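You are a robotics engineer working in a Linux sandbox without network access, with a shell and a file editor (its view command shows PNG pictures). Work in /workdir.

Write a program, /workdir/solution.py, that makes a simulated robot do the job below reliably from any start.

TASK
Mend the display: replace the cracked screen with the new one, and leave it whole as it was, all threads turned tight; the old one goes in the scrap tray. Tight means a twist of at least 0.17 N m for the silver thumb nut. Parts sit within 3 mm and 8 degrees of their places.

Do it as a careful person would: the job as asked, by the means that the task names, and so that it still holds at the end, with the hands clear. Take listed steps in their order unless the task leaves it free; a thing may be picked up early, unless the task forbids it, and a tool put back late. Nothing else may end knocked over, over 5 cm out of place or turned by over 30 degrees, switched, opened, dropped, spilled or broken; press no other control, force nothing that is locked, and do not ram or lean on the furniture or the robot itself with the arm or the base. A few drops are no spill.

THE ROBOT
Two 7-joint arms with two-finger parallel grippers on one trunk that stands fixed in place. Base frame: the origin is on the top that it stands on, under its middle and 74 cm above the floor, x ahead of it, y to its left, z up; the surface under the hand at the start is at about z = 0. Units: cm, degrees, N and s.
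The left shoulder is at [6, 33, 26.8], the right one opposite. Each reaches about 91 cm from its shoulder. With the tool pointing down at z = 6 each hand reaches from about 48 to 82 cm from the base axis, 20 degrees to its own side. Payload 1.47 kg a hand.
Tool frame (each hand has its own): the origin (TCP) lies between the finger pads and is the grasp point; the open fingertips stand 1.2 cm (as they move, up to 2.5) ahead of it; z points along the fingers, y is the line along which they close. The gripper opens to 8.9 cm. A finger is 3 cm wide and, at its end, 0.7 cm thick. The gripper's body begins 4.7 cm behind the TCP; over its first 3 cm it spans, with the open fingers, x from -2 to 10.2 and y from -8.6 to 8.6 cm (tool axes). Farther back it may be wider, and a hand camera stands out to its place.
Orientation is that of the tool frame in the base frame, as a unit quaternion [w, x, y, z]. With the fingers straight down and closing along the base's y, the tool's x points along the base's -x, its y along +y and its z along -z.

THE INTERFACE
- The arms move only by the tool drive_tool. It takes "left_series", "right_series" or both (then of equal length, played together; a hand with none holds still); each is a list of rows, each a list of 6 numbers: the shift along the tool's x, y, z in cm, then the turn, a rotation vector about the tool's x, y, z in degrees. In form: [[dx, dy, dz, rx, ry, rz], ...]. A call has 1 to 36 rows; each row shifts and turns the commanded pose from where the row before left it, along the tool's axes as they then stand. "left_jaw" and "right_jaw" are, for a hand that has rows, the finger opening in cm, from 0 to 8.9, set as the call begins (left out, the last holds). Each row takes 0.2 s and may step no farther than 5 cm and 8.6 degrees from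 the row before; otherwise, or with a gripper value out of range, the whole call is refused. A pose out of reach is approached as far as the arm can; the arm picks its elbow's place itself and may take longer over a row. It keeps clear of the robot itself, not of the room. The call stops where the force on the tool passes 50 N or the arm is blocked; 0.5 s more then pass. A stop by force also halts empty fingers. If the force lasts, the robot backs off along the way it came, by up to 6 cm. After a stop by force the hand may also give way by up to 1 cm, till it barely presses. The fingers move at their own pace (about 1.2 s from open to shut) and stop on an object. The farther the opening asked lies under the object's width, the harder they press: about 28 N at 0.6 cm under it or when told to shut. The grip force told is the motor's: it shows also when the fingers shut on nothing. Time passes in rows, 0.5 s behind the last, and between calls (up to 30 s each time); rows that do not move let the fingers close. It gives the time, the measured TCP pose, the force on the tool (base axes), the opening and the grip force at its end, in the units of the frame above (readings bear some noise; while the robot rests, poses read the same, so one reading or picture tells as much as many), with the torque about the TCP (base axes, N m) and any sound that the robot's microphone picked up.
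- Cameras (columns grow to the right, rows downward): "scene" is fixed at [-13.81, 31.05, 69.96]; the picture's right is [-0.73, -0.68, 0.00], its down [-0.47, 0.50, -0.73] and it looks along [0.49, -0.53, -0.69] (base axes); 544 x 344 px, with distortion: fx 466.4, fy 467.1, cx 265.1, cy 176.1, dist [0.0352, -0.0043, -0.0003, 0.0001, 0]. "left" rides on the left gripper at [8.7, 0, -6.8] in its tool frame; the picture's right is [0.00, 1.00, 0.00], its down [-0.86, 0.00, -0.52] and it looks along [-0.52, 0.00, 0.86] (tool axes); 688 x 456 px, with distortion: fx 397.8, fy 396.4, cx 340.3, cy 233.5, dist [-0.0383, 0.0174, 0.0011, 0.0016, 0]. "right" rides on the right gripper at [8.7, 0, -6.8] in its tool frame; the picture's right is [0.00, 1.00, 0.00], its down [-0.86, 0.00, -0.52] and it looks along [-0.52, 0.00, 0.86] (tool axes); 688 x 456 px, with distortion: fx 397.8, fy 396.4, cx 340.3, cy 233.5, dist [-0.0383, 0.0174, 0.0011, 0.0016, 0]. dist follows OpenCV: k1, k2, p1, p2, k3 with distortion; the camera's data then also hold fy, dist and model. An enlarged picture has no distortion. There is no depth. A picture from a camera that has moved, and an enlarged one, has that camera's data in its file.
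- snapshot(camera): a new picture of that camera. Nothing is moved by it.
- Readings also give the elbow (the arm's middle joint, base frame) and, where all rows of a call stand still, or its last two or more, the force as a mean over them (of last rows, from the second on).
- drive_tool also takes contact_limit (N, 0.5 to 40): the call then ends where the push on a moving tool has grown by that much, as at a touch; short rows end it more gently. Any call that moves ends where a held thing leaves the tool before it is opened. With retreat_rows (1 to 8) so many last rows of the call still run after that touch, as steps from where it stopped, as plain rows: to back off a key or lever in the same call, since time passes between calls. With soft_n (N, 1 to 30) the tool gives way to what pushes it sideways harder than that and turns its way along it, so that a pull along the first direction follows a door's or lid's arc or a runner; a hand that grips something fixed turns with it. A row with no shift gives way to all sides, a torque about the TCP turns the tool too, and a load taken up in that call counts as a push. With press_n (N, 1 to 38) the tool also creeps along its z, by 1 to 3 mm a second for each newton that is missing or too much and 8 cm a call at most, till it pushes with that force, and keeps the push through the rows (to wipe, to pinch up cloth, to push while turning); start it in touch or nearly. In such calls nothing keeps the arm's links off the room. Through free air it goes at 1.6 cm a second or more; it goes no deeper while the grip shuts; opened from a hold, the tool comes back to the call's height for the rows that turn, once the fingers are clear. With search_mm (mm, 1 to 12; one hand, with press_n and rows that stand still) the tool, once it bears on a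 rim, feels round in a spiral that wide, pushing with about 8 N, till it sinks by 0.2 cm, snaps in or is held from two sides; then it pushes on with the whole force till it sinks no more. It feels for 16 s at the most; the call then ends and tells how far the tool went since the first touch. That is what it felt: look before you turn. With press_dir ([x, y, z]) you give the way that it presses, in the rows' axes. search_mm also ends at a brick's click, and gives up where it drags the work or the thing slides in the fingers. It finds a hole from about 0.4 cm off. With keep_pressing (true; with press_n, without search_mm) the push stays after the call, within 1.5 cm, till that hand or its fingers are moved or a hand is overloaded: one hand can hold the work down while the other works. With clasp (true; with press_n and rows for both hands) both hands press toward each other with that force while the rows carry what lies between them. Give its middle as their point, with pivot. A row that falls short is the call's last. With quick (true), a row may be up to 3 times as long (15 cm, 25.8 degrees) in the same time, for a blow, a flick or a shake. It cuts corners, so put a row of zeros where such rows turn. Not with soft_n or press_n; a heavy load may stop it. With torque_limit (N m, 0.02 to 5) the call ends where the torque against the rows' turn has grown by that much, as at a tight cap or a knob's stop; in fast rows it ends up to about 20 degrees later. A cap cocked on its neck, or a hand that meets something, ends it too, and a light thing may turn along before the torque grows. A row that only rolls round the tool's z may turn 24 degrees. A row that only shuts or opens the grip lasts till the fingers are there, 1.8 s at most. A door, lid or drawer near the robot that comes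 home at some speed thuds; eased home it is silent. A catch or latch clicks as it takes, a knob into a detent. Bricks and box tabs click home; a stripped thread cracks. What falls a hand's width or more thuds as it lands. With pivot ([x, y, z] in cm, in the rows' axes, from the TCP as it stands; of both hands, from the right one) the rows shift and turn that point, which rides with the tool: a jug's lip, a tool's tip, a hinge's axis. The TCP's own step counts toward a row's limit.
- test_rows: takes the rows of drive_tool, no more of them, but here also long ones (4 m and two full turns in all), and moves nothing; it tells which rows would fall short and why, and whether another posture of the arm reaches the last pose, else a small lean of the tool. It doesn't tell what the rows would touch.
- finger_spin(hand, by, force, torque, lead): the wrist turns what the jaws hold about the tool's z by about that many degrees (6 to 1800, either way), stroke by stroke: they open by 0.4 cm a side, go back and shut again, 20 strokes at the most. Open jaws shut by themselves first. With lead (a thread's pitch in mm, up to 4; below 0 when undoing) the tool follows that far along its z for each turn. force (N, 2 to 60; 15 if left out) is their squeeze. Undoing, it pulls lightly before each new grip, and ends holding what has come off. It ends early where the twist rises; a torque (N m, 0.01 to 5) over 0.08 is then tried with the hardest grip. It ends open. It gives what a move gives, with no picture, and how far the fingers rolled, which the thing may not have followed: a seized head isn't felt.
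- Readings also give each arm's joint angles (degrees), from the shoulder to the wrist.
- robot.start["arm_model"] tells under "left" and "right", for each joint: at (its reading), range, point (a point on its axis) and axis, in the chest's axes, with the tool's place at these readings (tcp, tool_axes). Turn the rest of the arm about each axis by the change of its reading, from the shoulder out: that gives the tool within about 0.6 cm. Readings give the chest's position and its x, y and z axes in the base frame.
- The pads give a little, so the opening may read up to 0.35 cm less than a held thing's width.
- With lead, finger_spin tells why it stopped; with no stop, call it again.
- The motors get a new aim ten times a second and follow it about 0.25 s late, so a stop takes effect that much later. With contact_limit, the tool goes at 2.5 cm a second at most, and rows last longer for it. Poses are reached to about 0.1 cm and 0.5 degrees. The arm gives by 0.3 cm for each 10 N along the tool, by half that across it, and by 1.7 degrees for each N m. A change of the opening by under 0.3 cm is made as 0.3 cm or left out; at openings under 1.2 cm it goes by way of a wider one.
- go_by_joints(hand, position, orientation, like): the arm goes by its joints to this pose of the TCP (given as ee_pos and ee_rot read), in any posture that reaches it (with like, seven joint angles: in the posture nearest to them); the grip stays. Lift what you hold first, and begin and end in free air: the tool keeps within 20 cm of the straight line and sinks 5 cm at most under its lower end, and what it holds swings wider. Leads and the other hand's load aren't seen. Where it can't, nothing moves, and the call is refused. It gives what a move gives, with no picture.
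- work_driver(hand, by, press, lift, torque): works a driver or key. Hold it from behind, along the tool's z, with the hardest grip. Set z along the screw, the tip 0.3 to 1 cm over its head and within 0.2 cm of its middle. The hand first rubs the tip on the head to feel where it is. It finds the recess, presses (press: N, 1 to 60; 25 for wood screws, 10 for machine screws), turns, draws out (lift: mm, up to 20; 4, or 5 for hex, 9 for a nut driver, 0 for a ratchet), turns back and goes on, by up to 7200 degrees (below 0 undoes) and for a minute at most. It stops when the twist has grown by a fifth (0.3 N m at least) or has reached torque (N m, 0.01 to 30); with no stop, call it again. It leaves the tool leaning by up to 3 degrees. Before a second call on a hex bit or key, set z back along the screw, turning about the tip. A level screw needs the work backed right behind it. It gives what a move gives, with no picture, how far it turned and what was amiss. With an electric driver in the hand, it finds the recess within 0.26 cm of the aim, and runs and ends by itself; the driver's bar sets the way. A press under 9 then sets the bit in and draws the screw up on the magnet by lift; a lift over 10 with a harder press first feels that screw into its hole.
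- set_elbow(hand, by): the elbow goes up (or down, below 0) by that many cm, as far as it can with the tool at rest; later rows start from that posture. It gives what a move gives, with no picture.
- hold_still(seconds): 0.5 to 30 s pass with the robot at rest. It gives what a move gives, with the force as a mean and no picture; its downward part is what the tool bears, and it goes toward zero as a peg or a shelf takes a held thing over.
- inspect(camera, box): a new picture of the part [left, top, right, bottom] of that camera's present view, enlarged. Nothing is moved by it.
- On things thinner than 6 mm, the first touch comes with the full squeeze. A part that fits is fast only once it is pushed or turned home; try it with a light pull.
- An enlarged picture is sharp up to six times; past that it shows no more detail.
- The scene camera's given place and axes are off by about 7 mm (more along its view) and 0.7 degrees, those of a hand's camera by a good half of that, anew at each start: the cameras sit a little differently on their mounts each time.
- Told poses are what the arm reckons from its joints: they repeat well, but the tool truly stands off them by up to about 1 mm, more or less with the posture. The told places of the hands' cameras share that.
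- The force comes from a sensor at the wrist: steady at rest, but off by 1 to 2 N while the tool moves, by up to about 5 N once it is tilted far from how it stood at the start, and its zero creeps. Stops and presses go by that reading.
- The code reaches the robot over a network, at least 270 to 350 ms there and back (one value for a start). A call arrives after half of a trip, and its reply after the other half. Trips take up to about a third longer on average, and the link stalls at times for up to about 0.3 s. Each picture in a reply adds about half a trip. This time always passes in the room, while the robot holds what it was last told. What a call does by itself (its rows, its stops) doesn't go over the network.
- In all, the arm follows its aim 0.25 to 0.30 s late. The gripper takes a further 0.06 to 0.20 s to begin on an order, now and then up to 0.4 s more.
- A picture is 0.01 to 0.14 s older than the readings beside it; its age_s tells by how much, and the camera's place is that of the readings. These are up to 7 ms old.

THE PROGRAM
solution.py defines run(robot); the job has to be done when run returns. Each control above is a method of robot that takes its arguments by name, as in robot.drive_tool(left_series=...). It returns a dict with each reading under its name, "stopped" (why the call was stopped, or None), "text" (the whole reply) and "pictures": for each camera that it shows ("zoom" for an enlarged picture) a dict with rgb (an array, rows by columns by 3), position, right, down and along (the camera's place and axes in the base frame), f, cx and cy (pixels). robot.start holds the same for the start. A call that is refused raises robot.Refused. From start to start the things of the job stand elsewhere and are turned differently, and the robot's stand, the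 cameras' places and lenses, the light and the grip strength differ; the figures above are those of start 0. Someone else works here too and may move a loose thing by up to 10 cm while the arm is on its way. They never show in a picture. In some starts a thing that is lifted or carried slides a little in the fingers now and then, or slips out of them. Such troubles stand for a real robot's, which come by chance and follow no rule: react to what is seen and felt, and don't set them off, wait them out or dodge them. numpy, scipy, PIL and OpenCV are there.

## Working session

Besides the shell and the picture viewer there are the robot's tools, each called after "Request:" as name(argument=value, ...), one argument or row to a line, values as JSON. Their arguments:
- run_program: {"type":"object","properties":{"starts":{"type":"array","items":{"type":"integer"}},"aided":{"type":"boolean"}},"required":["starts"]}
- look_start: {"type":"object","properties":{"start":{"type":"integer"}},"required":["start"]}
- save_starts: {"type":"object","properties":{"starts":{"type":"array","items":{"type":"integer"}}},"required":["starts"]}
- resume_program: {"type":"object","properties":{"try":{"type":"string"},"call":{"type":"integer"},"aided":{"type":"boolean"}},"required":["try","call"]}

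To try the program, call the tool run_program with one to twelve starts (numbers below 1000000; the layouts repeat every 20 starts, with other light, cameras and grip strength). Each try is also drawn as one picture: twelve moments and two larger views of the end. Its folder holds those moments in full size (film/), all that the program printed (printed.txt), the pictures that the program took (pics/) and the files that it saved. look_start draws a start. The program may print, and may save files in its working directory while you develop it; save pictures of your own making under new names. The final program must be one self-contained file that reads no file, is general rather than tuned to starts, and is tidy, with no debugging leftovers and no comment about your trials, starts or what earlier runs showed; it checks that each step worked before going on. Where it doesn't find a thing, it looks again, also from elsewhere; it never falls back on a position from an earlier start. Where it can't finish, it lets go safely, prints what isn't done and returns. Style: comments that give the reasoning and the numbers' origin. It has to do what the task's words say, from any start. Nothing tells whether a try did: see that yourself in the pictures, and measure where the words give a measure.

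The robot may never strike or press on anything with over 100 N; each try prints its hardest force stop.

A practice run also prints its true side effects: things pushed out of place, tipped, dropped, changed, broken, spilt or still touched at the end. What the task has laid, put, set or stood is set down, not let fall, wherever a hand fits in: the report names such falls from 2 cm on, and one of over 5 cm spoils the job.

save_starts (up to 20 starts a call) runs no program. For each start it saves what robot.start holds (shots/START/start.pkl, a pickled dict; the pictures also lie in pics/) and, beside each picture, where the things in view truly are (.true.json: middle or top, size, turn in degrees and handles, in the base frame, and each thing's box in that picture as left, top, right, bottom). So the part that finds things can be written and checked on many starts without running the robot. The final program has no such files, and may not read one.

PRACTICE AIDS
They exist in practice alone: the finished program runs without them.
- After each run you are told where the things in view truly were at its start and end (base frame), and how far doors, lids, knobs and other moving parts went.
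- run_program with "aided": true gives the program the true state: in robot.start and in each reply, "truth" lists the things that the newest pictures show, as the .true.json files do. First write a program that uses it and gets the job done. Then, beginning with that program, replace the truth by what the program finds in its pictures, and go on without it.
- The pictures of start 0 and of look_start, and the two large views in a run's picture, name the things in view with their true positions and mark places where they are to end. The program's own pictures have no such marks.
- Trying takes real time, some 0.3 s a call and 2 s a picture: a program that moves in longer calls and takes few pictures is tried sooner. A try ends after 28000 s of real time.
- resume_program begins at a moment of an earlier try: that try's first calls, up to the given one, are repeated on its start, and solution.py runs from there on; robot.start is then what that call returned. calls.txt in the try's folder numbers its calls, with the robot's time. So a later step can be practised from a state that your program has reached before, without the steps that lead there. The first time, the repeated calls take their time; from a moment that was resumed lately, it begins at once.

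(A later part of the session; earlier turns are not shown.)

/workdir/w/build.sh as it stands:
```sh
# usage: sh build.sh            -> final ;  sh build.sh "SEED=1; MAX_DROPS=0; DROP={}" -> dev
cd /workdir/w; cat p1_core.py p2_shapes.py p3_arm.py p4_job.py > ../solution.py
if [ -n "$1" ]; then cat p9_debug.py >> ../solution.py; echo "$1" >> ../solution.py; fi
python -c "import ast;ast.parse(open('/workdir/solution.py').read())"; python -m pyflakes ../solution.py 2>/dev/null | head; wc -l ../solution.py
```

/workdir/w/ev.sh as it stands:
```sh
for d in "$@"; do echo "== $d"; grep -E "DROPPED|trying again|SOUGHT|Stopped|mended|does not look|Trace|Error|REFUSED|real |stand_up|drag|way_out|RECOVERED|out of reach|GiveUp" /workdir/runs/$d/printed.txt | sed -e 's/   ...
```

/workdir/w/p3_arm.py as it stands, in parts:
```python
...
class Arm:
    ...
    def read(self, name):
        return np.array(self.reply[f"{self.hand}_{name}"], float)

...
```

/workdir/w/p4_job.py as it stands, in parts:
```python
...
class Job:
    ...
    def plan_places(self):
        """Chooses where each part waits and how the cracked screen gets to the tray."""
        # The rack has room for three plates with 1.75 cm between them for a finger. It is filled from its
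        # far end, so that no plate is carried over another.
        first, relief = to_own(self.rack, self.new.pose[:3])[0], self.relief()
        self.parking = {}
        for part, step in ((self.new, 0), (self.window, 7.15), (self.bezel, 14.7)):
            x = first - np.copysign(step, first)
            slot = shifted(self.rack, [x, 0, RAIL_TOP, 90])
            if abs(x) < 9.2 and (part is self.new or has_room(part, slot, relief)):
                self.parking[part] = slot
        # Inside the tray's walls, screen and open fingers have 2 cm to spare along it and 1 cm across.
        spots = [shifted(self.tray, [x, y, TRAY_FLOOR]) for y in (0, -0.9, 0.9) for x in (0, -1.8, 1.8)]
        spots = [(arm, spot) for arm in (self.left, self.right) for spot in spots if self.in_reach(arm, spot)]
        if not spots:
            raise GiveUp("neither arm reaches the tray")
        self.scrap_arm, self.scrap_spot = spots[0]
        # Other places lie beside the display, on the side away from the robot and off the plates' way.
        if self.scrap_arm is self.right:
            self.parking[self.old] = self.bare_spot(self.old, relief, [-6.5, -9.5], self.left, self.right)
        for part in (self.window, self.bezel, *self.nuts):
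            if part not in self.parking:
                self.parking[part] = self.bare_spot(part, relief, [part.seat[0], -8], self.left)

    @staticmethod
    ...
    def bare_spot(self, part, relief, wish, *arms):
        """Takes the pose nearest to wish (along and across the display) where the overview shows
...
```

Request:
resume_program(
  try="060_start108",
  call=151,
  aided=true,
)

```text
start 108: the program ran to its end; ended at 1756 s after 767 calls; force stops 0; side effects: none; picture: runs/069_start108/film.png
truly, at the start (base frame, cm): new screen middle [20.5, -4.5, 1.6], turned -87.0 degrees; clear cover window middle [23.0, -24.0, 3.2], turned -90.0 degrees; black front bezel middle [23.0, -24.0, 3.8], turned -90.0 degrees; silver thumb nut middle [23.0, -18.4, 4.9], turned -90.0 degrees; silver thumb nut middle [23.0, -29.6, 4.9], turned -90.0 degrees; cracked screen middle [23.0, -24.0, 2.6], turned -90.0 degrees; scrap tray top [26.5, -44.0, 0.4], turned -90.0 degrees; display leaflet middle [48.5, -12.4, 13.3], turned -93.0 degrees; black stop cap middle [36.5, 12.5, 0.9], turned -90.0 degrees; yellow die spring middle [30.5, 12.5, 1.9], turned -90.0 degrees; black stop cap middle [36.5, 19.0, 0.9], turned -90.0 degrees; pilot punch middle [23.9, 10.6, 1.8], turned -90.0 degrees; square punch middle [23.9, 14.6, 1.8], turned -90.0 degrees; scrap tray middle [26.5, -44.0, 1.1], turned -90.0 degrees; panel back case middle [23.0, -24.0, 2.9], turned -90.0 degrees; punching die leaflet middle [53.9, 35.5, 13.3], turned -90.0 degrees
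truly, at the end (base frame, cm): new screen middle [20.5, -4.5, 1.6], turned -87.0 degrees; clear cover window middle [27.7, -4.4, 1.4], turned -90.0 degrees; black front bezel middle [35.4, -4.6, 1.6], turned -90.0 degrees; silver thumb nut middle [31.3, -15.1, 0.8], turned 22.0 degrees; silver thumb nut middle [25.1, -35.2, 0.8], turned -111.0 degrees; cracked screen middle [30.1, -28.0, 0.4], turned -90.0 degrees; scrap tray top [26.5, -44.0, 0.4], turned -90.0 degrees; scrap tray middle [26.5, -44.0, 1.1], turned -90.0 degrees; panel back case middle [23.0, -24.0, 2.9], turned -90.0 degrees; display leaflet middle [48.5, -12.4, 13.3], turned -93.0 degrees; yellow die spring middle [30.5, 12.5, 1.9], turned -90.0 degrees; square punch middle [23.9, 14.6, 1.8], turned -90.0 degrees; pilot punch middle [23.9, 10.6, 1.8], turned -90.0 degrees; black stop cap middle [36.5, 12.5, 0.9], turned -90.0 degrees; black stop cap middle [36.5, 19.0, 0.9], turned -90.0 degrees; punching die leaflet middle [53.9, 35.5, 13.3], turned -90.0 degrees
                                                                                                                                                                                                                                                                                                                                                                                                                                                                                                                                                                                                                                                                                                                                                                                                                                                                                                                                                                                                                                                                                                                                                                                                                                                                                                                                                                                                  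                                                                                                                                                                                                                                                                                                                                                                                                                                                                                                                                                                                                                                                                                                                                                                                                                                                                                                                                                                                                                                                                                                                                                                                                .
```

```bash
cd /workdir/runs; for d in 066* 067* 068*; do sh ../w/ev.sh $d | head -16; done; sh ../w/ev.sh 069* | head -40
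```

```text
== 066_start105
 t754 c372 SOUGHT cracked screen EST [ 35.03 -26.68 0.4 ] yaw 90 tilt 0 TRUE [35.0, -26.6, 0.4] yaw -90.0 tilt 0
 way_out 0 [-0.01 -2.5 0. ]
 t815 c409 drag cracked screen 
cracked screen: there was no room for the fingers
 t895 c450 SOUGHT cracked screen EST [ 35.05 -29.67 0.4 ] yaw 90 tilt 0 TRUE [35.0, -29.8, 0.4] yaw -90.0 tilt 0
RECOVERED
== 067_start88
 t899 c468 SOUGHT cracked screen EST [ 30.02 -27.75 0.4 ] yaw 89 tilt 0 TRUE [30.0, -27.8, 0.4] yaw -90.0 tilt 0
 way_out 0 [-0.01 -1. 0. ]
 t953 c502 drag cracked screen 
cracked screen: there was no room for the fingers
 t1024 c543 SOUGHT cracked screen EST [ 30. -28.85 0.4 ] yaw 90 tilt 0 TRUE [30.0, -28.8, 0.4] yaw -90.0 tilt 0
RECOVERED
== 068_start75
 t460 c212 SOUGHT cracked screen EST [ 37.16 -21.89 0.4 ] yaw 84 tilt 0 TRUE [37.0, -21.8, 0.4] yaw -95.0 tilt 180
RECOVERED
== 069_start108
 t403 c195 SOUGHT cracked screen EST [ 28.45 -27.4 1.61] yaw 86 tilt 27 TRUE [28.3, -27.4, 1.6] yaw -94.0 tilt 28
 way_out 0 [ 3.49 -0.26 0. ]
 t439 c211 drag cracked screen 
cracked screen: there was no room for the fingers
 t488 c241 SOUGHT cracked screen EST [ 30.25 -27.97 0.4 ] yaw 90 tilt 0 TRUE [30.1, -28.0, 0.4] yaw -90.0 tilt 0
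 t528 c271 drag cracked screen 
cracked screen: there was no room for the fingers
 t625 c329 SOUGHT cracked screen EST [ 30.04 -27.93 0.4 ] yaw 90 tilt 0 TRUE [30.1, -28.0, 0.4] yaw -90.0 tilt 0
 t635 c333 drag cracked screen 
cracked screen: it lies where the fingers can't take it
 t708 c374 SOUGHT cracked screen EST [ 30.03 -27.94 0.4 ] yaw 90 tilt 0 TRUE [30.1, -28.0, 0.4] yaw -90.0 tilt 0
 t718 c378 drag cracked screen 
cracked screen: it lies where the fingers can't take it
 t792 c419 SOUGHT cracked screen EST [ 30.03 -27.94 0.41] yaw 90 tilt 0 TRUE [30.1, -28.0, 0.4] yaw -90.0 tilt 0
 t802 c423 drag cracked screen 
cracked screen: it lies where the fingers can't take it
 t875 c464 SOUGHT cracked screen EST [ 30.03 -27.93 0.39] yaw 90 tilt 0 TRUE [30.1, -28.0, 0.4] yaw -90.0 tilt 0
 t885 c468 drag cracked screen 
cracked screen: it lies where the fingers can't take it
 t960 c509 SOUGHT cracked screen EST [ 30.04 -27.93 0.4 ] yaw 90 tilt 0 TRUE [30.1, -28.0, 0.4] yaw -90.0 tilt 0
 t971 c513 drag cracked screen 
cracked screen: it lies where the fingers can't take it
 t1048 c554 SOUGHT cracked screen EST [ 30.05 -27.93 0.41] yaw 90 tilt 0 TRUE [30.1, -28.0, 0.4] yaw -90.0 tilt 0
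 t1058 c558 drag cracked screen 
cracked screen: it lies where the fingers can't take it
 t1133 c599 SOUGHT cracked screen EST [ 30.05 -27.92 0.39] yaw 90 tilt 0 TRUE [30.1, -28.0, 0.4] yaw -90.0 tilt 0
 t1142 c603 drag cracked screen 
cracked screen: it lies where the fingers can't take it
 t1216 c644 SOUGHT cracked screen EST [ 30.03 -27.92 0.39] yaw 90 tilt 0 TRUE [30.1, -28.0, 0.4] yaw -90.0 tilt 0
 t1226 c648 drag cracked screen 
cracked screen: it lies where the fingers can't take it
 t1297 c689 SOUGHT cracked screen EST [ 30.04 -27.92 0.4 ] yaw 90 tilt 0 TRUE [30.1, -28.0, 0.4] yaw -90.0 tilt 0
 t1307 c693 drag cracked screen 
cracked screen: it lies where the fingers can't take it
 t1382 c734 SOUGHT cracked screen EST [ 30.04 -27.93 0.4 ] yaw 90 tilt 0 TRUE [30.1, -28.0, 0.4] yaw -90.0 tilt 0
 t1392 c738 drag cracked screen 
cracked screen: it lies where the fingers can't take it
 t1471 c779 SOUGHT cracked screen EST [ 30.03 -27.93 0.39] yaw 90 tilt 0 TRUE [30.1, -28.0, 0.4] yaw -90.0 tilt 0
 t1481 c783 drag cracked screen 
```

```bash
cd /workdir/w; python - <<'E'
s=open('p4_job.py').read()
def rep(a,b):
    global s
    assert s.count(a)==1,(a,s.count(a))
    s=s.replace(a,b)
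rep('''        # Other places lie beside the display, on the side away from the robot and off the plates' way.
        if self.scrap_arm is self.right:
            self.parking[self.old] = self.bare_spot(self.old, relief, [-6.5, -9.5], self.left, self.right)
        for part in (self.window, self.bezel, *self.nuts):
            if part not in self.parking:
                self.parking[part] = self.bare_spot(part, relief, [part.seat[0], -8], self.left)
''','''        # Other places lie beside the display, on the side away from the robot. Where the cracked
        # screen changes hands there, it gets the tray's end and the nuts keep to the rack's.
        by_both = self.scrap_arm is self.right
        if by_both:
            self.parking[self.old] = self.bare_spot(self.old, relief, [-6.5, -9.5], self.left, self.right)
        for part in (self.window, self.bezel, *self.nuts[::-1]):
            if part not in self.parking:
                self.parking[part] = self.bare_spot(part, relief, [10 if by_both else part.seat[0], -8], self.left)
''')
open('p4_job.py','w').write(s)
E
sh build.sh "SEED=12; MAX_DROPS=2; DROP={'screen':0.8}; STOP=1"
```

```text
1749 ../solution.py
```

Request:
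run_program(
  starts=[5,8,2,10,15,25,28,42,50,55,45,48],
)

```text
start 5: the program ran to its end; ended at 598 s after 284 calls; force stops 0; side effects: none; picture: runs/070_start5/film.png
truly, at the start (base frame, cm): new screen middle [25.5, -4.5, 1.6], turned -87.0 degrees; clear cover window middle [28.0, -24.0, 3.2], turned -90.0 degrees; black front bezel middle [28.0, -24.0, 3.8], turned -90.0 degrees; silver thumb nut middle [28.0, -18.4, 4.9], turned -90.0 degrees; silver thumb nut middle [28.0, -29.6, 4.9], turned -90.0 degrees; cracked screen middle [28.0, -24.0, 2.6], turned -90.0 degrees; scrap tray top [31.5, -44.0, 0.4], turned -90.0 degrees; scrap tray middle [31.5, -44.0, 1.1], turned -90.0 degrees; display leaflet middle [58.6, -11.9, 13.3], turned -81.0 degrees; pilot punch middle [28.9, 10.6, 1.8], turned -90.0 degrees; yellow die spring middle [35.5, 12.5, 1.9], turned -90.0 degrees; panel back case middle [28.0, -24.0, 2.9], turned -90.0 degrees; black stop cap middle [41.5, 12.5, 0.9], turned -90.0 degrees; square punch middle [28.9, 14.6, 1.8], turned -90.0 degrees; yellow die spring middle [35.5, 19.0, 1.9], turned -90.0 degrees; black stop cap middle [41.5, 19.0, 0.9], turned -90.0 degrees
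truly, at the end (base frame, cm): new screen middle [25.5, -4.5, 1.6], turned -87.0 degrees; clear cover window middle [32.6, -4.6, 1.4], turned -90.0 degrees; black front bezel middle [40.2, -4.5, 1.6], turned -90.0 degrees; silver thumb nut middle [35.9, -14.1, 0.8], turned 23.0 degrees; silver thumb nut middle [36.0, -17.6, 0.8], turned 23.0 degrees; cracked screen middle [31.7, -44.0, 0.8], turned 0.0 degrees; scrap tray top [31.5, -44.0, 0.4], turned -90.0 degrees; square punch middle [28.9, 14.6, 1.8], turned -90.0 degrees; pilot punch middle [28.9, 10.6, 1.8], turned -90.0 degrees; steel dowel middle [23.9, 12.6, 2.0], turned -90.0 degrees; yellow die spring middle [35.5, 12.5, 1.9], turned -90.0 degrees; yellow die spring middle [35.5, 19.0, 1.9], turned -90.0 degrees; black stop cap middle [41.5, 12.5, 0.9], turned -90.0 degrees; black stop cap middle [41.5, 19.0, 0.9], turned -90.0 degrees; punching die leaflet middle [58.9, 35.5, 13.3], turned -90.0 degrees
                                                                                                                                                                                                                                                                                                                                                                                                                                                                                                                                                                                                                                                                                                                                                                                                                                                                                                                                                                                                                                                                                                                                                                                                                                                                                                                                                                                                                                                                       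                                                                                                                                                                                                                                                                                                                                                                                                                                                                                                                                                                                                                                                                                                                                                                                                                                                                                                                                                                                                                                                                                                                           .

start 8: the program ran to its end; ended at 716 s after 338 calls; force stops 0; side effects: none; picture: runs/070_start8/film.png
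truly, at the start (base frame, cm): new screen middle [20.5, -4.5, 1.6], turned -87.0 degrees; clear cover window middle [23.0, -24.0, 3.2], turned -90.0 degrees; black front bezel middle [23.0, -24.0, 3.8], turned -90.0 degrees; silver thumb nut middle [23.0, -18.4, 4.9], turned -90.0 degrees; silver thumb nut middle [23.0, -29.6, 4.9], turned -90.0 degrees; cracked screen middle [23.0, -24.0, 2.6], turned -90.0 degrees; scrap tray top [26.5, -44.0, 0.4], turned -90.0 degrees; display leaflet middle [48.5, -12.4, 13.3], turned -93.0 degrees; black stop cap middle [36.5, 12.5, 0.9], turned -90.0 degrees; yellow die spring middle [30.5, 12.5, 1.9], turned -90.0 degrees; pilot punch middle [23.9, 10.6, 1.8], turned -90.0 degrees; scrap tray middle [26.5, -44.0, 1.1], turned -90.0 degrees; panel back case middle [23.0, -24.0, 2.9], turned -90.0 degrees; square punch middle [23.9, 14.6, 1.8], turned -90.0 degrees; black stop cap middle [36.5, 19.0, 0.9], turned -90.0 degrees; yellow die spring middle [30.5, 19.0, 1.9], turned -90.0 degrees
truly, at the end (base frame, cm): new screen middle [20.5, -4.5, 1.6], turned -87.0 degrees; clear cover window middle [27.6, -4.5, 1.4], turned -90.0 degrees; black front bezel middle [35.2, -4.5, 1.6], turned -90.0 degrees; silver thumb nut middle [30.9, -13.8, 0.8], turned 23.0 degrees; silver thumb nut middle [30.9, -17.4, 0.8], turned -67.0 degrees; cracked screen middle [26.7, -43.9, 0.8], turned 0.0 degrees; scrap tray top [26.5, -44.0, 0.4], turned -90.0 degrees; yellow die spring middle [30.5, 12.5, 1.9], turned -90.0 degrees; yellow die spring middle [30.5, 19.0, 1.9], turned -90.0 degrees; square punch middle [23.9, 14.6, 1.8], turned -90.0 degrees; pilot punch middle [23.9, 10.6, 1.8], turned -90.0 degrees; window punch middle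 [23.9, 19.2, 1.8], turned -90.0 degrees; black stop cap middle [36.5, 12.5, 0.9], turned -90.0 degrees; black stop cap middle [36.5, 19.0, 0.9], turned -90.0 degrees; steel dowel middle [18.9, 12.6, 2.0], turned -90.0 degrees; punching die leaflet middle [53.9, 35.5, 13.3], turned -90.0 degrees
                                                                                                                                                                                                                                                                                                                                                                                                                                                                                                                                                                                                                                                                                                                                                                                                                                                                                                                                                                                                                                                                                                                                                                                                                                                                                                                                                                                                                                                                                                                                                                                                                                                                                                                                                                                                                                                                                                                                                                                                                                                                                                                                                                                       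                                                                                                                                                                                                                                                                                                                                                                                                           .

start 2: the program ran to its end; ended at 617 s after 306 calls; force stops 0; side effects: none; picture: runs/070_start2/film.png
truly, at the start (base frame, cm): new screen middle [25.5, 0.5, 1.6], turned -87.0 degrees; clear cover window middle [28.0, -19.0, 3.2], turned -90.0 degrees; black front bezel middle [28.0, -19.0, 3.8], turned -90.0 degrees; silver thumb nut middle [28.0, -13.4, 4.9], turned -90.0 degrees; silver thumb nut middle [28.0, -24.6, 4.9], turned -90.0 degrees; cracked screen middle [28.0, -19.0, 2.6], turned -90.0 degrees; scrap tray top [31.5, -39.0, 0.4], turned -90.0 degrees; display leaflet middle [56.4, -24.3, 13.3], turned -87.0 degrees; scrap tray middle [31.5, -39.0, 1.1], turned -90.0 degrees; black stop cap middle [41.5, 17.5, 0.9], turned -90.0 degrees; panel back case middle [28.0, -19.0, 2.9], turned -90.0 degrees; yellow die spring middle [35.5, 17.5, 1.9], turned -90.0 degrees; pilot punch middle [28.9, 15.6, 1.8], turned -90.0 degrees; black stop cap middle [41.5, 24.0, 0.9], turned -90.0 degrees
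truly, at the end (base frame, cm): new screen middle [25.4, 0.5, 1.6], turned -87.0 degrees; clear cover window middle [32.5, 0.4, 1.4], turned -90.0 degrees; black front bezel middle [40.2, 0.5, 1.6], turned -90.0 degrees; silver thumb nut middle [35.9, -8.9, 0.8], turned 24.0 degrees; silver thumb nut middle [35.9, -12.5, 0.8], turned 22.0 degrees; cracked screen middle [31.4, -39.1, 0.8], turned 0.0 degrees; scrap tray top [31.5, -39.0, 0.4], turned -90.0 degrees; pilot punch middle [28.9, 15.6, 1.8], turned -90.0 degrees; square punch middle [28.9, 19.6, 1.8], turned -90.0 degrees; yellow die spring middle [35.5, 17.5, 1.9], turned -90.0 degrees; steel dowel middle [23.9, 17.6, 2.0], turned -90.0 degrees; window punch middle [28.9, 24.2, 1.8], turned -90.0 degrees; steel dowel middle [23.9, 22.4, 2.0], turned -90.0 degrees; yellow die spring middle [35.5, 24.0, 1.9], turned -90.0 degrees; black stop cap middle [41.5, 17.5, 0.9], turned -90.0 degrees; black stop cap middle [41.5, 24.0, 0.9], turned -90.0 degrees
                                                                                                                                                                                                                                                                                                                                                                                                                                                                                                                                                                                                                                                                                                                                                                                                                                                                                                                                                                                                                                                                                                                                                                                                                                                                                                                                                                                                                        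                                                                                                                                                                                                                                                                                                                                                                                                                                                                                                                                                                                                                                                                                                                                                                                                                                                                                                                                                                                                                                                                                                                                                                          .

start 10: the program ran to its end; ended at 614 s after 309 calls; force stops 0; side effects: none; picture: runs/070_start10/film.png
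truly, at the start (base frame, cm): new screen middle [20.5, 0.5, 1.6], turned -87.0 degrees; clear cover window middle [23.0, -19.0, 3.2], turned -90.0 degrees; black front bezel middle [23.0, -19.0, 3.8], turned -90.0 degrees; silver thumb nut middle [23.0, -13.4, 4.9], turned -90.0 degrees; silver thumb nut middle [23.0, -24.6, 4.9], turned -90.0 degrees; cracked screen middle [23.0, -19.0, 2.6], turned -90.0 degrees; scrap tray top [26.5, -39.0, 0.4], turned -90.0 degrees; display leaflet middle [55.6, -18.2, 13.3], turned -90.0 degrees; scrap tray middle [26.5, -39.0, 1.1], turned -90.0 degrees; panel back case middle [23.0, -19.0, 2.9], turned -90.0 degrees; pilot punch middle [23.9, 15.6, 1.8], turned -90.0 degrees
truly, at the end (base frame, cm): new screen middle [20.5, 0.5, 1.6], turned -87.0 degrees; clear cover window middle [27.7, 0.6, 1.4], turned -90.0 degrees; black front bezel middle [35.3, 0.6, 1.6], turned -91.0 degrees; silver thumb nut middle [31.2, -9.2, 0.8], turned 23.0 degrees; silver thumb nut middle [31.2, -12.7, 0.8], turned 23.0 degrees; cracked screen middle [26.6, -39.0, 0.8], turned -1.0 degrees; scrap tray top [26.5, -39.0, 0.4], turned -90.0 degrees; yellow die spring middle [30.5, 17.5, 1.9], turned -90.0 degrees; pilot punch middle [23.9, 15.6, 1.8], turned -90.0 degrees; square punch middle [23.9, 19.6, 1.8], turned -90.0 degrees; yellow die spring middle [30.5, 24.0, 1.9], turned -90.0 degrees; black stop cap middle [36.5, 17.5, 0.9], turned -90.0 degrees; window punch middle [23.9, 24.2, 1.8], turned -90.0 degrees; steel dowel middle [18.9, 17.6, 2.0], turned -90.0 degrees; steel dowel middle [18.9, 22.4, 2.0], turned -90.0 degrees; black stop cap middle [36.5, 24.0, 0.9], turned -90.0 degrees
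                                                                                                                                                                                                                                                                                                                                                                                                                                                                                                                                                                                                                                                                                                                                                                                                                                                                                                                                                                                                                                                                                                                                                                                                                                                                                                                                                                                                                                                                                                                                                                                                                                                                                                                                                                                                                                                                                                                                                                                                                                                                                                                                                                                                                                                                                                                                                                                                                                                                                                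                                                                                                  .

start 15: the program ran to its end; ended at 1037 s after 502 calls; force stops 0; side effects: none; picture: runs/070_start15/film.png
truly, at the start (base frame, cm): new screen middle [25.5, 0.5, 1.6], turned -87.0 degrees; clear cover window middle [28.0, -19.0, 3.2], turned -90.0 degrees; black front bezel middle [28.0, -19.0, 3.8], turned -90.0 degrees; silver thumb nut middle [28.0, -13.4, 4.9], turned -90.0 degrees; silver thumb nut middle [28.0, -24.6, 4.9], turned -90.0 degrees; cracked screen middle [28.0, -19.0, 2.6], turned -90.0 degrees; scrap tray top [31.5, -39.0, 0.4], turned -90.0 degrees; display leaflet middle [54.3, -7.0, 13.3], turned -91.0 degrees; black stop cap middle [41.5, 17.5, 0.9], turned -90.0 degrees; yellow die spring middle [35.5, 17.5, 1.9], turned -90.0 degrees; scrap tray middle [31.5, -39.0, 1.1], turned -90.0 degrees; pilot punch middle [28.9, 15.6, 1.8], turned -90.0 degrees; panel back case middle [28.0, -19.0, 2.9], turned -90.0 degrees; yellow die spring middle [35.5, 24.0, 1.9], turned -90.0 degrees; square punch middle [28.9, 19.6, 1.8], turned -90.0 degrees; steel dowel middle [23.9, 17.6, 2.0], turned -90.0 degrees
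truly, at the end (base frame, cm): new screen middle [25.5, 0.5, 1.6], turned -87.0 degrees; clear cover window middle [32.5, 0.6, 1.4], turned -90.0 degrees; black front bezel middle [40.1, 0.5, 1.6], turned -90.0 degrees; silver thumb nut middle [39.9, -8.7, 0.8], turned 22.0 degrees; silver thumb nut middle [40.0, -12.5, 0.8], turned 84.0 degrees; cracked screen middle [31.6, -39.0, 0.8], turned 0.0 degrees; scrap tray top [31.5, -39.0, 0.4], turned -90.0 degrees; pilot punch middle [28.9, 15.6, 1.8], turned -90.0 degrees; square punch middle [28.9, 19.6, 1.8], turned -90.0 degrees; yellow die spring middle [35.5, 17.5, 1.9], turned -90.0 degrees; steel dowel middle [23.9, 17.6, 2.0], turned -90.0 degrees; window punch middle [28.9, 24.2, 1.8], turned -90.0 degrees; steel dowel middle [23.9, 22.4, 2.0], turned -90.0 degrees; yellow die spring middle [35.5, 24.0, 1.9], turned -90.0 degrees; black stop cap middle [41.5, 17.5, 0.9], turned -90.0 degrees; black stop cap middle [41.5, 24.0, 0.9], turned -90.0 degrees
                                                                                                                                                                                                                                                                                                                                                                                                                                                                                                                                                                                                                                                                                                                                                                                                                                                                                                                                                                                                                                                                                                                                                                                                                                                                                                                                                                                                                        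                                                                                                                                                                                                                                                                                                                                                                                                                                                                                                                                                                                                                                                                                                                                                                                                                                                                                                                                                                                                                                                                                                                                                                          .

start 25: the program ran to its end; ended at 618 s after 300 calls; force stops 0; side effects: none; picture: runs/070_start25/film.png
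truly, at the start (base frame, cm): new screen middle [25.5, -4.5, 1.6], turned -87.0 degrees; clear cover window middle [28.0, -24.0, 3.2], turned -90.0 degrees; black front bezel middle [28.0, -24.0, 3.8], turned -90.0 degrees; silver thumb nut middle [28.0, -18.4, 4.9], turned -90.0 degrees; silver thumb nut middle [28.0, -29.6, 4.9], turned -90.0 degrees; cracked screen middle [28.0, -24.0, 2.6], turned -90.0 degrees; scrap tray top [31.5, -44.0, 0.4], turned -90.0 degrees; display leaflet middle [58.6, -11.9, 13.3], turned -81.0 degrees; scrap tray middle [31.5, -44.0, 1.1], turned -90.0 degrees; yellow die spring middle [35.5, 12.5, 1.9], turned -90.0 degrees; pilot punch middle [28.9, 10.6, 1.8], turned -90.0 degrees; black stop cap middle [41.5, 12.5, 0.9], turned -90.0 degrees; panel back case middle [28.0, -24.0, 2.9], turned -90.0 degrees; square punch middle [28.9, 14.6, 1.8], turned -90.0 degrees; steel dowel middle [23.9, 12.6, 2.0], turned -90.0 degrees; yellow die spring middle [35.5, 19.0, 1.9], turned -90.0 degrees
truly, at the end (base frame, cm): new screen middle [25.5, -4.5, 1.6], turned -87.0 degrees; clear cover window middle [32.7, -4.6, 1.4], turned -90.0 degrees; black front bezel middle [40.3, -4.6, 1.6], turned -90.0 degrees; silver thumb nut middle [36.1, -14.1, 0.8], turned 22.0 degrees; silver thumb nut middle [36.1, -17.5, 0.8], turned 23.0 degrees; cracked screen middle [31.4, -44.2, 0.8], turned 0.0 degrees; scrap tray top [31.5, -44.0, 0.4], turned -90.0 degrees; square punch middle [28.9, 14.6, 1.8], turned -90.0 degrees; pilot punch middle [28.9, 10.6, 1.8], turned -90.0 degrees; window punch middle [28.9, 19.2, 1.8], turned -90.0 degrees; steel dowel middle [23.9, 17.4, 2.0], turned -90.0 degrees; steel dowel middle [23.9, 12.6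, 2.0], turned -90.0 degrees; yellow die spring middle [35.5, 12.5, 1.9], turned -90.0 degrees; yellow die spring middle [35.5, 19.0, 1.9], turned -90.0 degrees; black stop cap middle [41.5, 12.5, 0.9], turned -90.0 degrees; black stop cap middle [41.5, 19.0, 0.9], turned -90.0 degrees
                                                                                                                                                                                                                                                                                                                                                                                                                                                                                                                                                                                                                                                                                                                                                                                                                                                                                                                                                                                                                                                                                                                                                                                                                                                                                                                                                                                                                                                                                                                                                                                                                                                                                                                                                                                                                                                                                                                                                                                                                                                                                                                                                                                                 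                                                                                                                                                                                                                                                                                                                                                                                                 .

start 28: the program ran to its end; ended at 639 s after 316 calls; force stops 0; side effects: none; picture: runs/070_start28/film.png
truly, at the start (base frame, cm): new screen middle [20.5, -4.5, 1.6], turned -87.0 degrees; clear cover window middle [23.0, -24.0, 3.2], turned -90.0 degrees; black front bezel middle [23.0, -24.0, 3.8], turned -90.0 degrees; silver thumb nut middle [23.0, -18.4, 4.9], turned -90.0 degrees; silver thumb nut middle [23.0, -29.6, 4.9], turned -90.0 degrees; cracked screen middle [23.0, -24.0, 2.6], turned -90.0 degrees; scrap tray top [26.5, -44.0, 0.4], turned -90.0 degrees; display leaflet middle [48.5, -12.4, 13.3], turned -93.0 degrees; scrap tray middle [26.5, -44.0, 1.1], turned -90.0 degrees; black stop cap middle [36.5, 12.5, 0.9], turned -90.0 degrees; black stop cap middle [36.5, 19.0, 0.9], turned -90.0 degrees; panel back case middle [23.0, -24.0, 2.9], turned -90.0 degrees; punching die leaflet middle [53.9, 35.5, 13.3], turned -90.0 degrees
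truly, at the end (base frame, cm): new screen middle [20.5, -4.5, 1.6], turned -87.0 degrees; clear cover window middle [27.7, -4.4, 1.4], turned -90.0 degrees; black front bezel middle [35.2, -4.4, 1.6], turned -90.0 degrees; silver thumb nut middle [31.0, -13.9, 0.8], turned 23.0 degrees; silver thumb nut middle [31.0, -17.5, 0.8], turned -68.0 degrees; cracked screen middle [26.4, -43.8, 0.8], turned 0.0 degrees; scrap tray top [26.5, -44.0, 0.4], turned -90.0 degrees; yellow die spring middle [30.5, 12.5, 1.9], turned -90.0 degrees; yellow die spring middle [30.5, 19.0, 1.9], turned -90.0 degrees; square punch middle [23.9, 14.6, 1.8], turned -90.0 degrees; pilot punch middle [23.9, 10.6, 1.8], turned -90.0 degrees; window punch middle [23.9, 19.2, 1.8], turned -90.0 degrees; black stop cap middle [36.5, 12.5, 0.9], turned -90.0 degrees; black stop cap middle [36.5, 19.0, 0.9], turned -90.0 degrees; steel dowel middle [18.9, 12.6, 2.0], turned -90.0 degrees; red top plate middle [34.0, 36.5, 0.6], turned -89.0 degrees
                                                                                                                                                                                                                                                                                                                                                                                                                                                                                                                                                                                                                                                                                                                                                                                                                                                                                                                                                                                                                                                                                                                                                                                                                                                                                                                                                                                                                 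                                                                                                                                                                                                                                                                                                                                                                                                                                                                                                                                                                                                                                                                                                                                                                                                                                                                                                                                                                                                                                                                                                                                                                                 .

start 42: the program ran to its end; ended at 601 s after 300 calls; force stops 0; side effects: none; picture: runs/070_start42/film.png
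truly, at the start (base frame, cm): new screen middle [25.5, 0.5, 1.6], turned -87.0 degrees; clear cover window middle [28.0, -19.0, 3.2], turned -90.0 degrees; black front bezel middle [28.0, -19.0, 3.8], turned -90.0 degrees; silver thumb nut middle [28.0, -13.4, 4.9], turned -90.0 degrees; silver thumb nut middle [28.0, -24.6, 4.9], turned -90.0 degrees; cracked screen middle [28.0, -19.0, 2.6], turned -90.0 degrees; scrap tray top [31.5, -39.0, 0.4], turned -90.0 degrees; scrap tray middle [31.5, -39.0, 1.1], turned -90.0 degrees; panel back case middle [28.0, -19.0, 2.9], turned -90.0 degrees; display leaflet middle [56.4, -24.3, 13.3], turned -87.0 degrees; black stop cap middle [41.5, 17.5, 0.9], turned -90.0 degrees; black stop cap middle [41.5, 24.0, 0.9], turned -90.0 degrees
truly, at the end (base frame, cm): new screen middle [25.5, 0.5, 1.6], turned -87.0 degrees; clear cover window middle [32.7, 0.6, 1.4], turned -91.0 degrees; black front bezel middle [40.2, 0.6, 1.6], turned -90.0 degrees; silver thumb nut middle [36.1, -9.0, 0.8], turned 23.0 degrees; silver thumb nut middle [36.0, -12.4, 0.8], turned 23.0 degrees; cracked screen middle [31.6, -38.9, 0.8], turned 0.0 degrees; scrap tray top [31.5, -39.0, 0.4], turned -90.0 degrees; pilot punch middle [28.9, 15.6, 1.8], turned -90.0 degrees; square punch middle [28.9, 19.6, 1.8], turned -90.0 degrees; yellow die spring middle [35.5, 17.5, 1.9], turned -90.0 degrees; steel dowel middle [23.9, 17.6, 2.0], turned -90.0 degrees; window punch middle [28.9, 24.2, 1.8], turned -90.0 degrees; yellow die spring middle [35.5, 24.0, 1.9], turned -90.0 degrees; black stop cap middle [41.5, 17.5, 0.9], turned -90.0 degrees; black stop cap middle [41.5, 24.0, 0.9], turned -90.0 degrees
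                                                                                                                                                                                                                                                                                                                                                                                                                                                                                                                                                                                                                                                                                                                                                                                                                                                                                                                                                                                                                                                                                                                                                                                                                                                                                                                                                                                                                                                                                                                                                                                                                                                                                                                                                                                                                                                                                                                                                                                                                                                                                                                                                                                                                                                                                                                                                                                                                                                                                                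                                                                                                  .

start 50: the program ran to its end; ended at 584 s after 297 calls; force stops 0; side effects: none; picture: runs/070_start50/film.png
truly, at the start (base frame, cm): new screen middle [20.5, 0.5, 1.6], turned -87.0 degrees; clear cover window middle [23.0, -19.0, 3.2], turned -90.0 degrees; black front bezel middle [23.0, -19.0, 3.8], turned -90.0 degrees; silver thumb nut middle [23.0, -13.4, 4.9], turned -90.0 degrees; silver thumb nut middle [23.0, -24.6, 4.9], turned -90.0 degrees; cracked screen middle [23.0, -19.0, 2.6], turned -90.0 degrees; scrap tray top [26.5, -39.0, 0.4], turned -90.0 degrees; display leaflet middle [55.6, -18.2, 13.3], turned -90.0 degrees; black stop cap middle [36.5, 17.5, 0.9], turned -90.0 degrees; pilot punch middle [23.9, 15.6, 1.8], turned -90.0 degrees; scrap tray middle [26.5, -39.0, 1.1], turned -90.0 degrees; panel back case middle [23.0, -19.0, 2.9], turned -90.0 degrees
truly, at the end (base frame, cm): new screen middle [20.5, 0.5, 1.6], turned -87.0 degrees; clear cover window middle [27.6, 0.6, 1.4], turned -90.0 degrees; black front bezel middle [35.2, 0.5, 1.6], turned -90.0 degrees; silver thumb nut middle [30.9, -8.8, 0.8], turned 23.0 degrees; silver thumb nut middle [30.9, -12.3, 0.8], turned 23.0 degrees; cracked screen middle [26.4, -38.9, 0.8], turned 0.0 degrees; scrap tray top [26.5, -39.0, 0.4], turned -90.0 degrees; yellow die spring middle [30.5, 17.5, 1.9], turned -90.0 degrees; pilot punch middle [23.9, 15.6, 1.8], turned -90.0 degrees; square punch middle [23.9, 19.6, 1.8], turned -90.0 degrees; yellow die spring middle [30.5, 24.0, 1.9], turned -90.0 degrees; black stop cap middle [36.5, 17.5, 0.9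], turned -90.0 degrees; window punch middle [23.9, 24.2, 1.8], turned -90.0 degrees; steel dowel middle [18.9, 17.6, 2.0], turned -90.0 degrees; steel dowel middle [18.9, 22.4, 2.0], turned -90.0 degrees; black stop cap middle [36.5, 24.0, 0.9], turned -90.0 degrees
                                                                                                                                                                                                                                                                                                                                                                                                                                                                                                                                                                                                                                                                                                                                                                                                                                                                                                                                                                                                                                                                                                                                                                                                                                                                                                                                                                                                                                                                                                                                                                                                                                                                                                                                                                                                                                                                                                                                                                                                                                                                                                                                                                                                                    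                                                                                                                                                                                                                                                                                                                                                                              .

start 55: the program ran to its end; ended at 590 s after 296 calls; force stops 0; side effects: none; picture: runs/070_start55/film.png
truly, at the start (base frame, cm): new screen middle [25.5, 0.5, 1.6], turned -87.0 degrees; clear cover window middle [28.0, -19.0, 3.2], turned -90.0 degrees; black front bezel middle [28.0, -19.0, 3.8], turned -90.0 degrees; silver thumb nut middle [28.0, -13.4, 4.9], turned -90.0 degrees; silver thumb nut middle [28.0, -24.6, 4.9], turned -90.0 degrees; cracked screen middle [28.0, -19.0, 2.6], turned -90.0 degrees; scrap tray top [31.5, -39.0, 0.4], turned -90.0 degrees; display leaflet middle [54.3, -7.0, 13.3], turned -92.0 degrees; scrap tray middle [31.5, -39.0, 1.1], turned -90.0 degrees; panel back case middle [28.0, -19.0, 2.9], turned -90.0 degrees; pilot punch middle [28.9, 15.6, 1.8], turned -90.0 degrees; yellow die spring middle [35.5, 17.5, 1.9], turned -90.0 degrees; black stop cap middle [41.5, 17.5, 0.9], turned -90.0 degrees; yellow die spring middle [35.5, 24.0, 1.9], turned -90.0 degrees; black stop cap middle [41.5, 24.0, 0.9], turned -90.0 degrees
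truly, at the end (base frame, cm): new screen middle [25.5, 0.5, 1.6], turned -87.0 degrees; clear cover window middle [32.7, 0.4, 1.4], turned -90.0 degrees; black front bezel middle [40.3, 0.5, 1.6], turned -90.0 degrees; silver thumb nut middle [36.1, -8.9, 0.8], turned 22.0 degrees; silver thumb nut middle [36.1, -12.6, 0.8], turned 22.0 degrees; cracked screen middle [31.5, -38.9, 0.8], turned 0.0 degrees; scrap tray top [31.5, -39.0, 0.4], turned -90.0 degrees; pilot punch middle [28.9, 15.6, 1.8], turned -90.0 degrees; square punch middle [28.9, 19.6, 1.8], turned -90.0 degrees; steel dowel middle [23.9, 17.6, 2.0], turned -90.0 degrees; yellow die spring middle [35.5, 17.5, 1.9], turned -90.0 degrees; steel dowel middle [23.9, 22.4, 2.0], turned -90.0 degrees; window punch middle [28.9, 24.2, 1.8], turned -90.0 degrees; yellow die spring middle [35.5, 24.0, 1.9], turned -90.0 degrees; black stop cap middle [41.5, 17.5, 0.9], turned -90.0 degrees; black stop cap middle [41.5, 24.0, 0.9], turned -90.0 degrees
                                                                                                                                                                                                                                                                                                                                                                                                                                                                                                                                                                                                                                                                                                                                                                                                                                                                                                                                                                                                                                                                                                                                                                                                                                                                                                                                                                                                                        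                                                                                                                                                                                                                                                                                                                                                                                                                                                                                                                                                                                                                                                                                                                                                                                                                                                                                                                                                                                                                                                                                                                                                                          .

start 45: the program ran to its end; ended at 624 s after 305 calls; force stops 0; side effects: none; picture: runs/070_start45/film.png
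truly, at the start (base frame, cm): new screen middle [25.5, -4.5, 1.6], turned -87.0 degrees; clear cover window middle [28.0, -24.0, 3.2], turned -90.0 degrees; black front bezel middle [28.0, -24.0, 3.8], turned -90.0 degrees; silver thumb nut middle [28.0, -18.4, 4.9], turned -90.0 degrees; silver thumb nut middle [28.0, -29.6, 4.9], turned -90.0 degrees; cracked screen middle [28.0, -24.0, 2.6], turned -90.0 degrees; scrap tray top [31.5, -44.0, 0.4], turned -90.0 degrees; display leaflet middle [58.6, -11.9, 13.3], turned -81.0 degrees; scrap tray middle [31.5, -44.0, 1.1], turned -90.0 degrees; yellow die spring middle [35.5, 12.5, 1.9], turned -90.0 degrees; pilot punch middle [28.9, 10.6, 1.8], turned -90.0 degrees; black stop cap middle [41.5, 12.5, 0.9], turned -90.0 degrees; square punch middle [28.9, 14.6, 1.8], turned -90.0 degrees; panel back case middle [28.0, -24.0, 2.9], turned -90.0 degrees; yellow die spring middle [35.5, 19.0, 1.9], turned -90.0 degrees; black stop cap middle [41.5, 19.0, 0.9], turned -90.0 degrees
truly, at the end (base frame, cm): new screen middle [25.5, -4.5, 1.6], turned -87.0 degrees; clear cover window middle [32.6, -4.5, 1.4], turned -90.0 degrees; black front bezel middle [40.2, -4.6, 1.6], turned -90.0 degrees; silver thumb nut middle [36.0, -14.2, 0.8], turned 22.0 degrees; silver thumb nut middle [36.1, -17.7, 0.8], turned 22.0 degrees; cracked screen middle [31.6, -44.2, 0.8], turned -1.0 degrees; scrap tray top [31.5, -44.0, 0.4], turned -90.0 degrees; square punch middle [28.9, 14.6, 1.8], turned -90.0 degrees; pilot punch middle [28.9, 10.6, 1.8], turned -90.0 degrees; steel dowel middle [23.9, 12.6, 2.0], turned -90.0 degrees; yellow die spring middle [35.5, 12.5, 1.9], turned -90.0 degrees; yellow die spring middle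 [35.5, 19.0, 1.9], turned -90.0 degrees; black stop cap middle [41.5, 12.5, 0.9], turned -90.0 degrees; black stop cap middle [41.5, 19.0, 0.9], turned -90.0 degrees; punching die leaflet middle [58.9, 35.5, 13.3], turned -90.0 degrees
                                                                                                                                                                                                                                                                                                                                                                                                                                                                                                                                                                                                                                                                                                                                                                                                                                                                                                                                                                                                                                                                                                                                                                                                                                                                                                                                                                                                                                                                                                                                                                                                                                                                                                                                                                                                                                                                                                                                                                                                                                                                                                                                                                                                                                                   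                                                                                                                                                                                                                                                                                                                                               .

start 48: the program ran to its end; ended at 946 s after 459 calls; force stops 0; side effects: none; picture: runs/070_start48/film.png
truly, at the start (base frame, cm): new screen middle [20.5, -4.5, 1.6], turned -87.0 degrees; clear cover window middle [23.0, -24.0, 3.2], turned -90.0 degrees; black front bezel middle [23.0, -24.0, 3.8], turned -90.0 degrees; silver thumb nut middle [23.0, -18.4, 4.9], turned -90.0 degrees; silver thumb nut middle [23.0, -29.6, 4.9], turned -90.0 degrees; cracked screen middle [23.0, -24.0, 2.6], turned -90.0 degrees; scrap tray top [26.5, -44.0, 0.4], turned -90.0 degrees; display leaflet middle [48.5, -12.4, 13.3], turned -93.0 degrees; scrap tray middle [26.5, -44.0, 1.1], turned -90.0 degrees; panel back case middle [23.0, -24.0, 2.9], turned -90.0 degrees; black stop cap middle [36.5, 12.5, 0.9], turned -90.0 degrees; yellow die spring middle [30.5, 12.5, 1.9], turned -90.0 degrees; black stop cap middle [36.5, 19.0, 0.9], turned -90.0 degrees; pilot punch middle [23.9, 10.6, 1.8], turned -90.0 degrees; yellow die spring middle [30.5, 19.0, 1.9], turned -90.0 degrees; square punch middle [23.9, 14.6, 1.8], turned -90.0 degrees
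truly, at the end (base frame, cm): new screen middle [20.5, -4.5, 1.6], turned -87.0 degrees; clear cover window middle [27.6, -4.6, 1.4], turned -90.0 degrees; black front bezel middle [35.1, -4.6, 1.6], turned -90.0 degrees; silver thumb nut middle [30.9, -14.1, 0.8], turned 23.0 degrees; silver thumb nut middle [22.8, -13.7, 0.8], turned -112.0 degrees; cracked screen middle [26.6, -44.3, 0.8], turned 0.0 degrees; scrap tray top [26.5, -44.0, 0.4], turned -90.0 degrees; yellow die spring middle [30.5, 12.5, 1.9], turned -90.0 degrees; yellow die spring middle [30.5, 19.0, 1.9], turned -90.0 degrees; square punch middle [23.9, 14.6, 1.8], turned -90.0 degrees; pilot punch middle [23.9, 10.6, 1.8], turned -90.0 degrees; window punch middle [23.9, 19.2, 1.8], turned -90.0 degrees; black stop cap middle [36.5, 12.5, 0.9], turned -90.0 degrees; black stop cap middle [36.5, 19.0, 0.9], turned -90.0 degrees; steel dowel middle [18.9, 12.6, 2.0], turned -90.0 degrees; red top plate middle [34.0, 36.5, 0.6], turned -89.0 degrees
                                                                                                                                                                                                                                                                                                                                                                                                                                                                                                                                                                                                                                                                                                                                                                                                                                                                                                                                                                                                                                                                                                                                                                                                                                                                                                                                                                                                                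                                                                                                                                                                                                                                                                                                                                                                                                                                                                                                                                                                                                                                                                                                                                                                                                                                                                                                                                                                                                                                                                                                                                                                                  .
```

```bash
cd /workdir/runs; sh ../w/ev.sh 070* | grep -v -E "on purpose|Stopped: SCR|real " | cut -c1-90 | grep -v "^ DROP" | head -70; cd ../w; sh build.sh; awk 'length>120{print FNR}' ../solution.py
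```

```text
== 070_start10
 t407 c190 SOUGHT cracked screen EST [ 23.19 -19.08 2.6 ] yaw 90 tilt 0
 t510 c249 SOUGHT cracked screen EST [ 23.16 -19.13 2.6 ] yaw 89 tilt 0
== 070_start15
 t416 c187 SOUGHT cracked screen EST [ 32.49 -19.06 1.73] yaw 90 tilt 30
 t426 c191 drag cracked screen 
cracked screen: there was no room for the fingers
 t527 c248 SOUGHT cracked screen EST [ 32.47 -19.07 1.73] yaw 90 tilt 30
 t539 c252 drag cracked screen 
cracked screen: there was no room for the fingers
 t646 c309 SOUGHT cracked screen EST [ 32.5 -19.05 1.72] yaw 90 tilt 30
 way_out 0 [ 4.5 -0.99 0. ]
 t672 c318 drag cracked screen 
cracked screen: there was no room for the fingers
 t737 c348 SOUGHT cracked screen EST [ 35.01 -19.46 0.4 ] yaw 90 tilt 0
 way_out 0 [-0.01 -4.5 0. ]
 t802 c385 drag cracked screen 
cracked screen: there was no room for the fingers
 t882 c426 SOUGHT cracked screen EST [ 35.15 -24.45 0.4 ] yaw 89 tilt 0
 t993 c483 SOUGHT cracked screen EST [ 35.78 -25.34 0.73] yaw 103 tilt 5
== 070_start2
 t469 c229 SOUGHT cracked screen EST [ 37.02 -26.39 0.4 ] yaw 91 tilt 0
 t572 c286 SOUGHT cracked screen EST [ 36.99 -26.44 0.4 ] yaw 91 tilt 0
== 070_start25
 t409 c185 SOUGHT cracked screen EST [ 28.12 -24.14 2.6 ] yaw 90 tilt 0
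 t513 c240 SOUGHT cracked screen EST [ 28.07 -24.09 2.6 ] yaw 90 tilt 0
== 070_start28
 t430 c199 SOUGHT cracked screen EST [ 22.87 -23.81 2.6 ] yaw 90 tilt 0
 t594 c296 SOUGHT cracked screen EST [ 32.43 -30.13 0.4 ] yaw 90 tilt 0
== 070_start42
 t402 c186 SOUGHT cracked screen EST [ 28.18 -18.87 2.6 ] yaw 90 tilt 0
 t564 c283 SOUGHT cracked screen EST [ 35.53 -31.28 2.18] yaw 120 tilt 12
== 070_start45
 t409 c186 SOUGHT cracked screen EST [ 27.99 -24.05 2.6 ] yaw 89 tilt 0
 t512 c241 SOUGHT cracked screen EST [ 33.12 -25.03 1.94] yaw 113 tilt 18
== 070_start48
 REFUSED go_by_joints it found no way there; nothing moved
 t404 c195 SOUGHT cracked screen EST [ 22.98 -24.15 2.6 ] yaw 90 tilt 0
 t554 c265 SOUGHT cracked screen EST [ 30.19 -25.67 0.4 ] yaw 90 tilt 0
 way_out 0 [ 0.01 -3.5 0. ]
 way_out 1 [ 0.01 -4. 0. ]
 way_out 2 [ 0.01 -4.5 0. ]
 t592 c292 drag cracked screen 
cracked screen: there was no room for the fingers
 t747 c369 SOUGHT cracked screen EST [ 30.27 -25.52 0.4 ] yaw 90 tilt 0
 way_out 0 [ 0.01 -3.5 0. ]
 t774 c379 drag cracked screen 
cracked screen: there was no room for the fingers
 t904 c439 SOUGHT cracked screen EST [ 30.31 -29.49 0.4 ] yaw 90 tilt 0
== 070_start5
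 t412 c177 SOUGHT cracked screen EST [ 36.75 -29.76 0.4 ] yaw 89 tilt 0
 t495 c222 SOUGHT cracked screen EST [ 36.65 -29.72 0.4 ] yaw 90 tilt 0
== 070_start50
 t404 c191 SOUGHT cracked screen EST [ 22.85 -18.82 2.6 ] yaw 91 tilt 0
 t487 c235 SOUGHT cracked screen EST [ 30.2 -23.48 0.4 ] yaw 90 tilt 0
== 070_start55
 t404 c187 SOUGHT cracked screen EST [ 28.11 -18.87 2.6 ] yaw 90 tilt 0
 t494 c234 SOUGHT cracked screen EST [ 37.6 -25.03 0.4 ] yaw 89 tilt 0
== 070_start8
 t476 c209 SOUGHT cracked screen EST [ 31.3 -26.11 0.4 ] yaw 88 tilt 0
 t614 c273 SOUGHT cracked screen EST [ 31.31 -26.04 0.4 ] yaw 88 tilt 0
1631 ../solution.py
```

```bash
cd /workdir/w; cp p4_job.py p4_v8.py; sh build.sh "SEED=13; MAX_DROPS=3; DROP={'screen':0.25,'window':0.3,'bezel':0.3,'nut':0.15}; STOP=0"
```

```text
1749 ../solution.py
```

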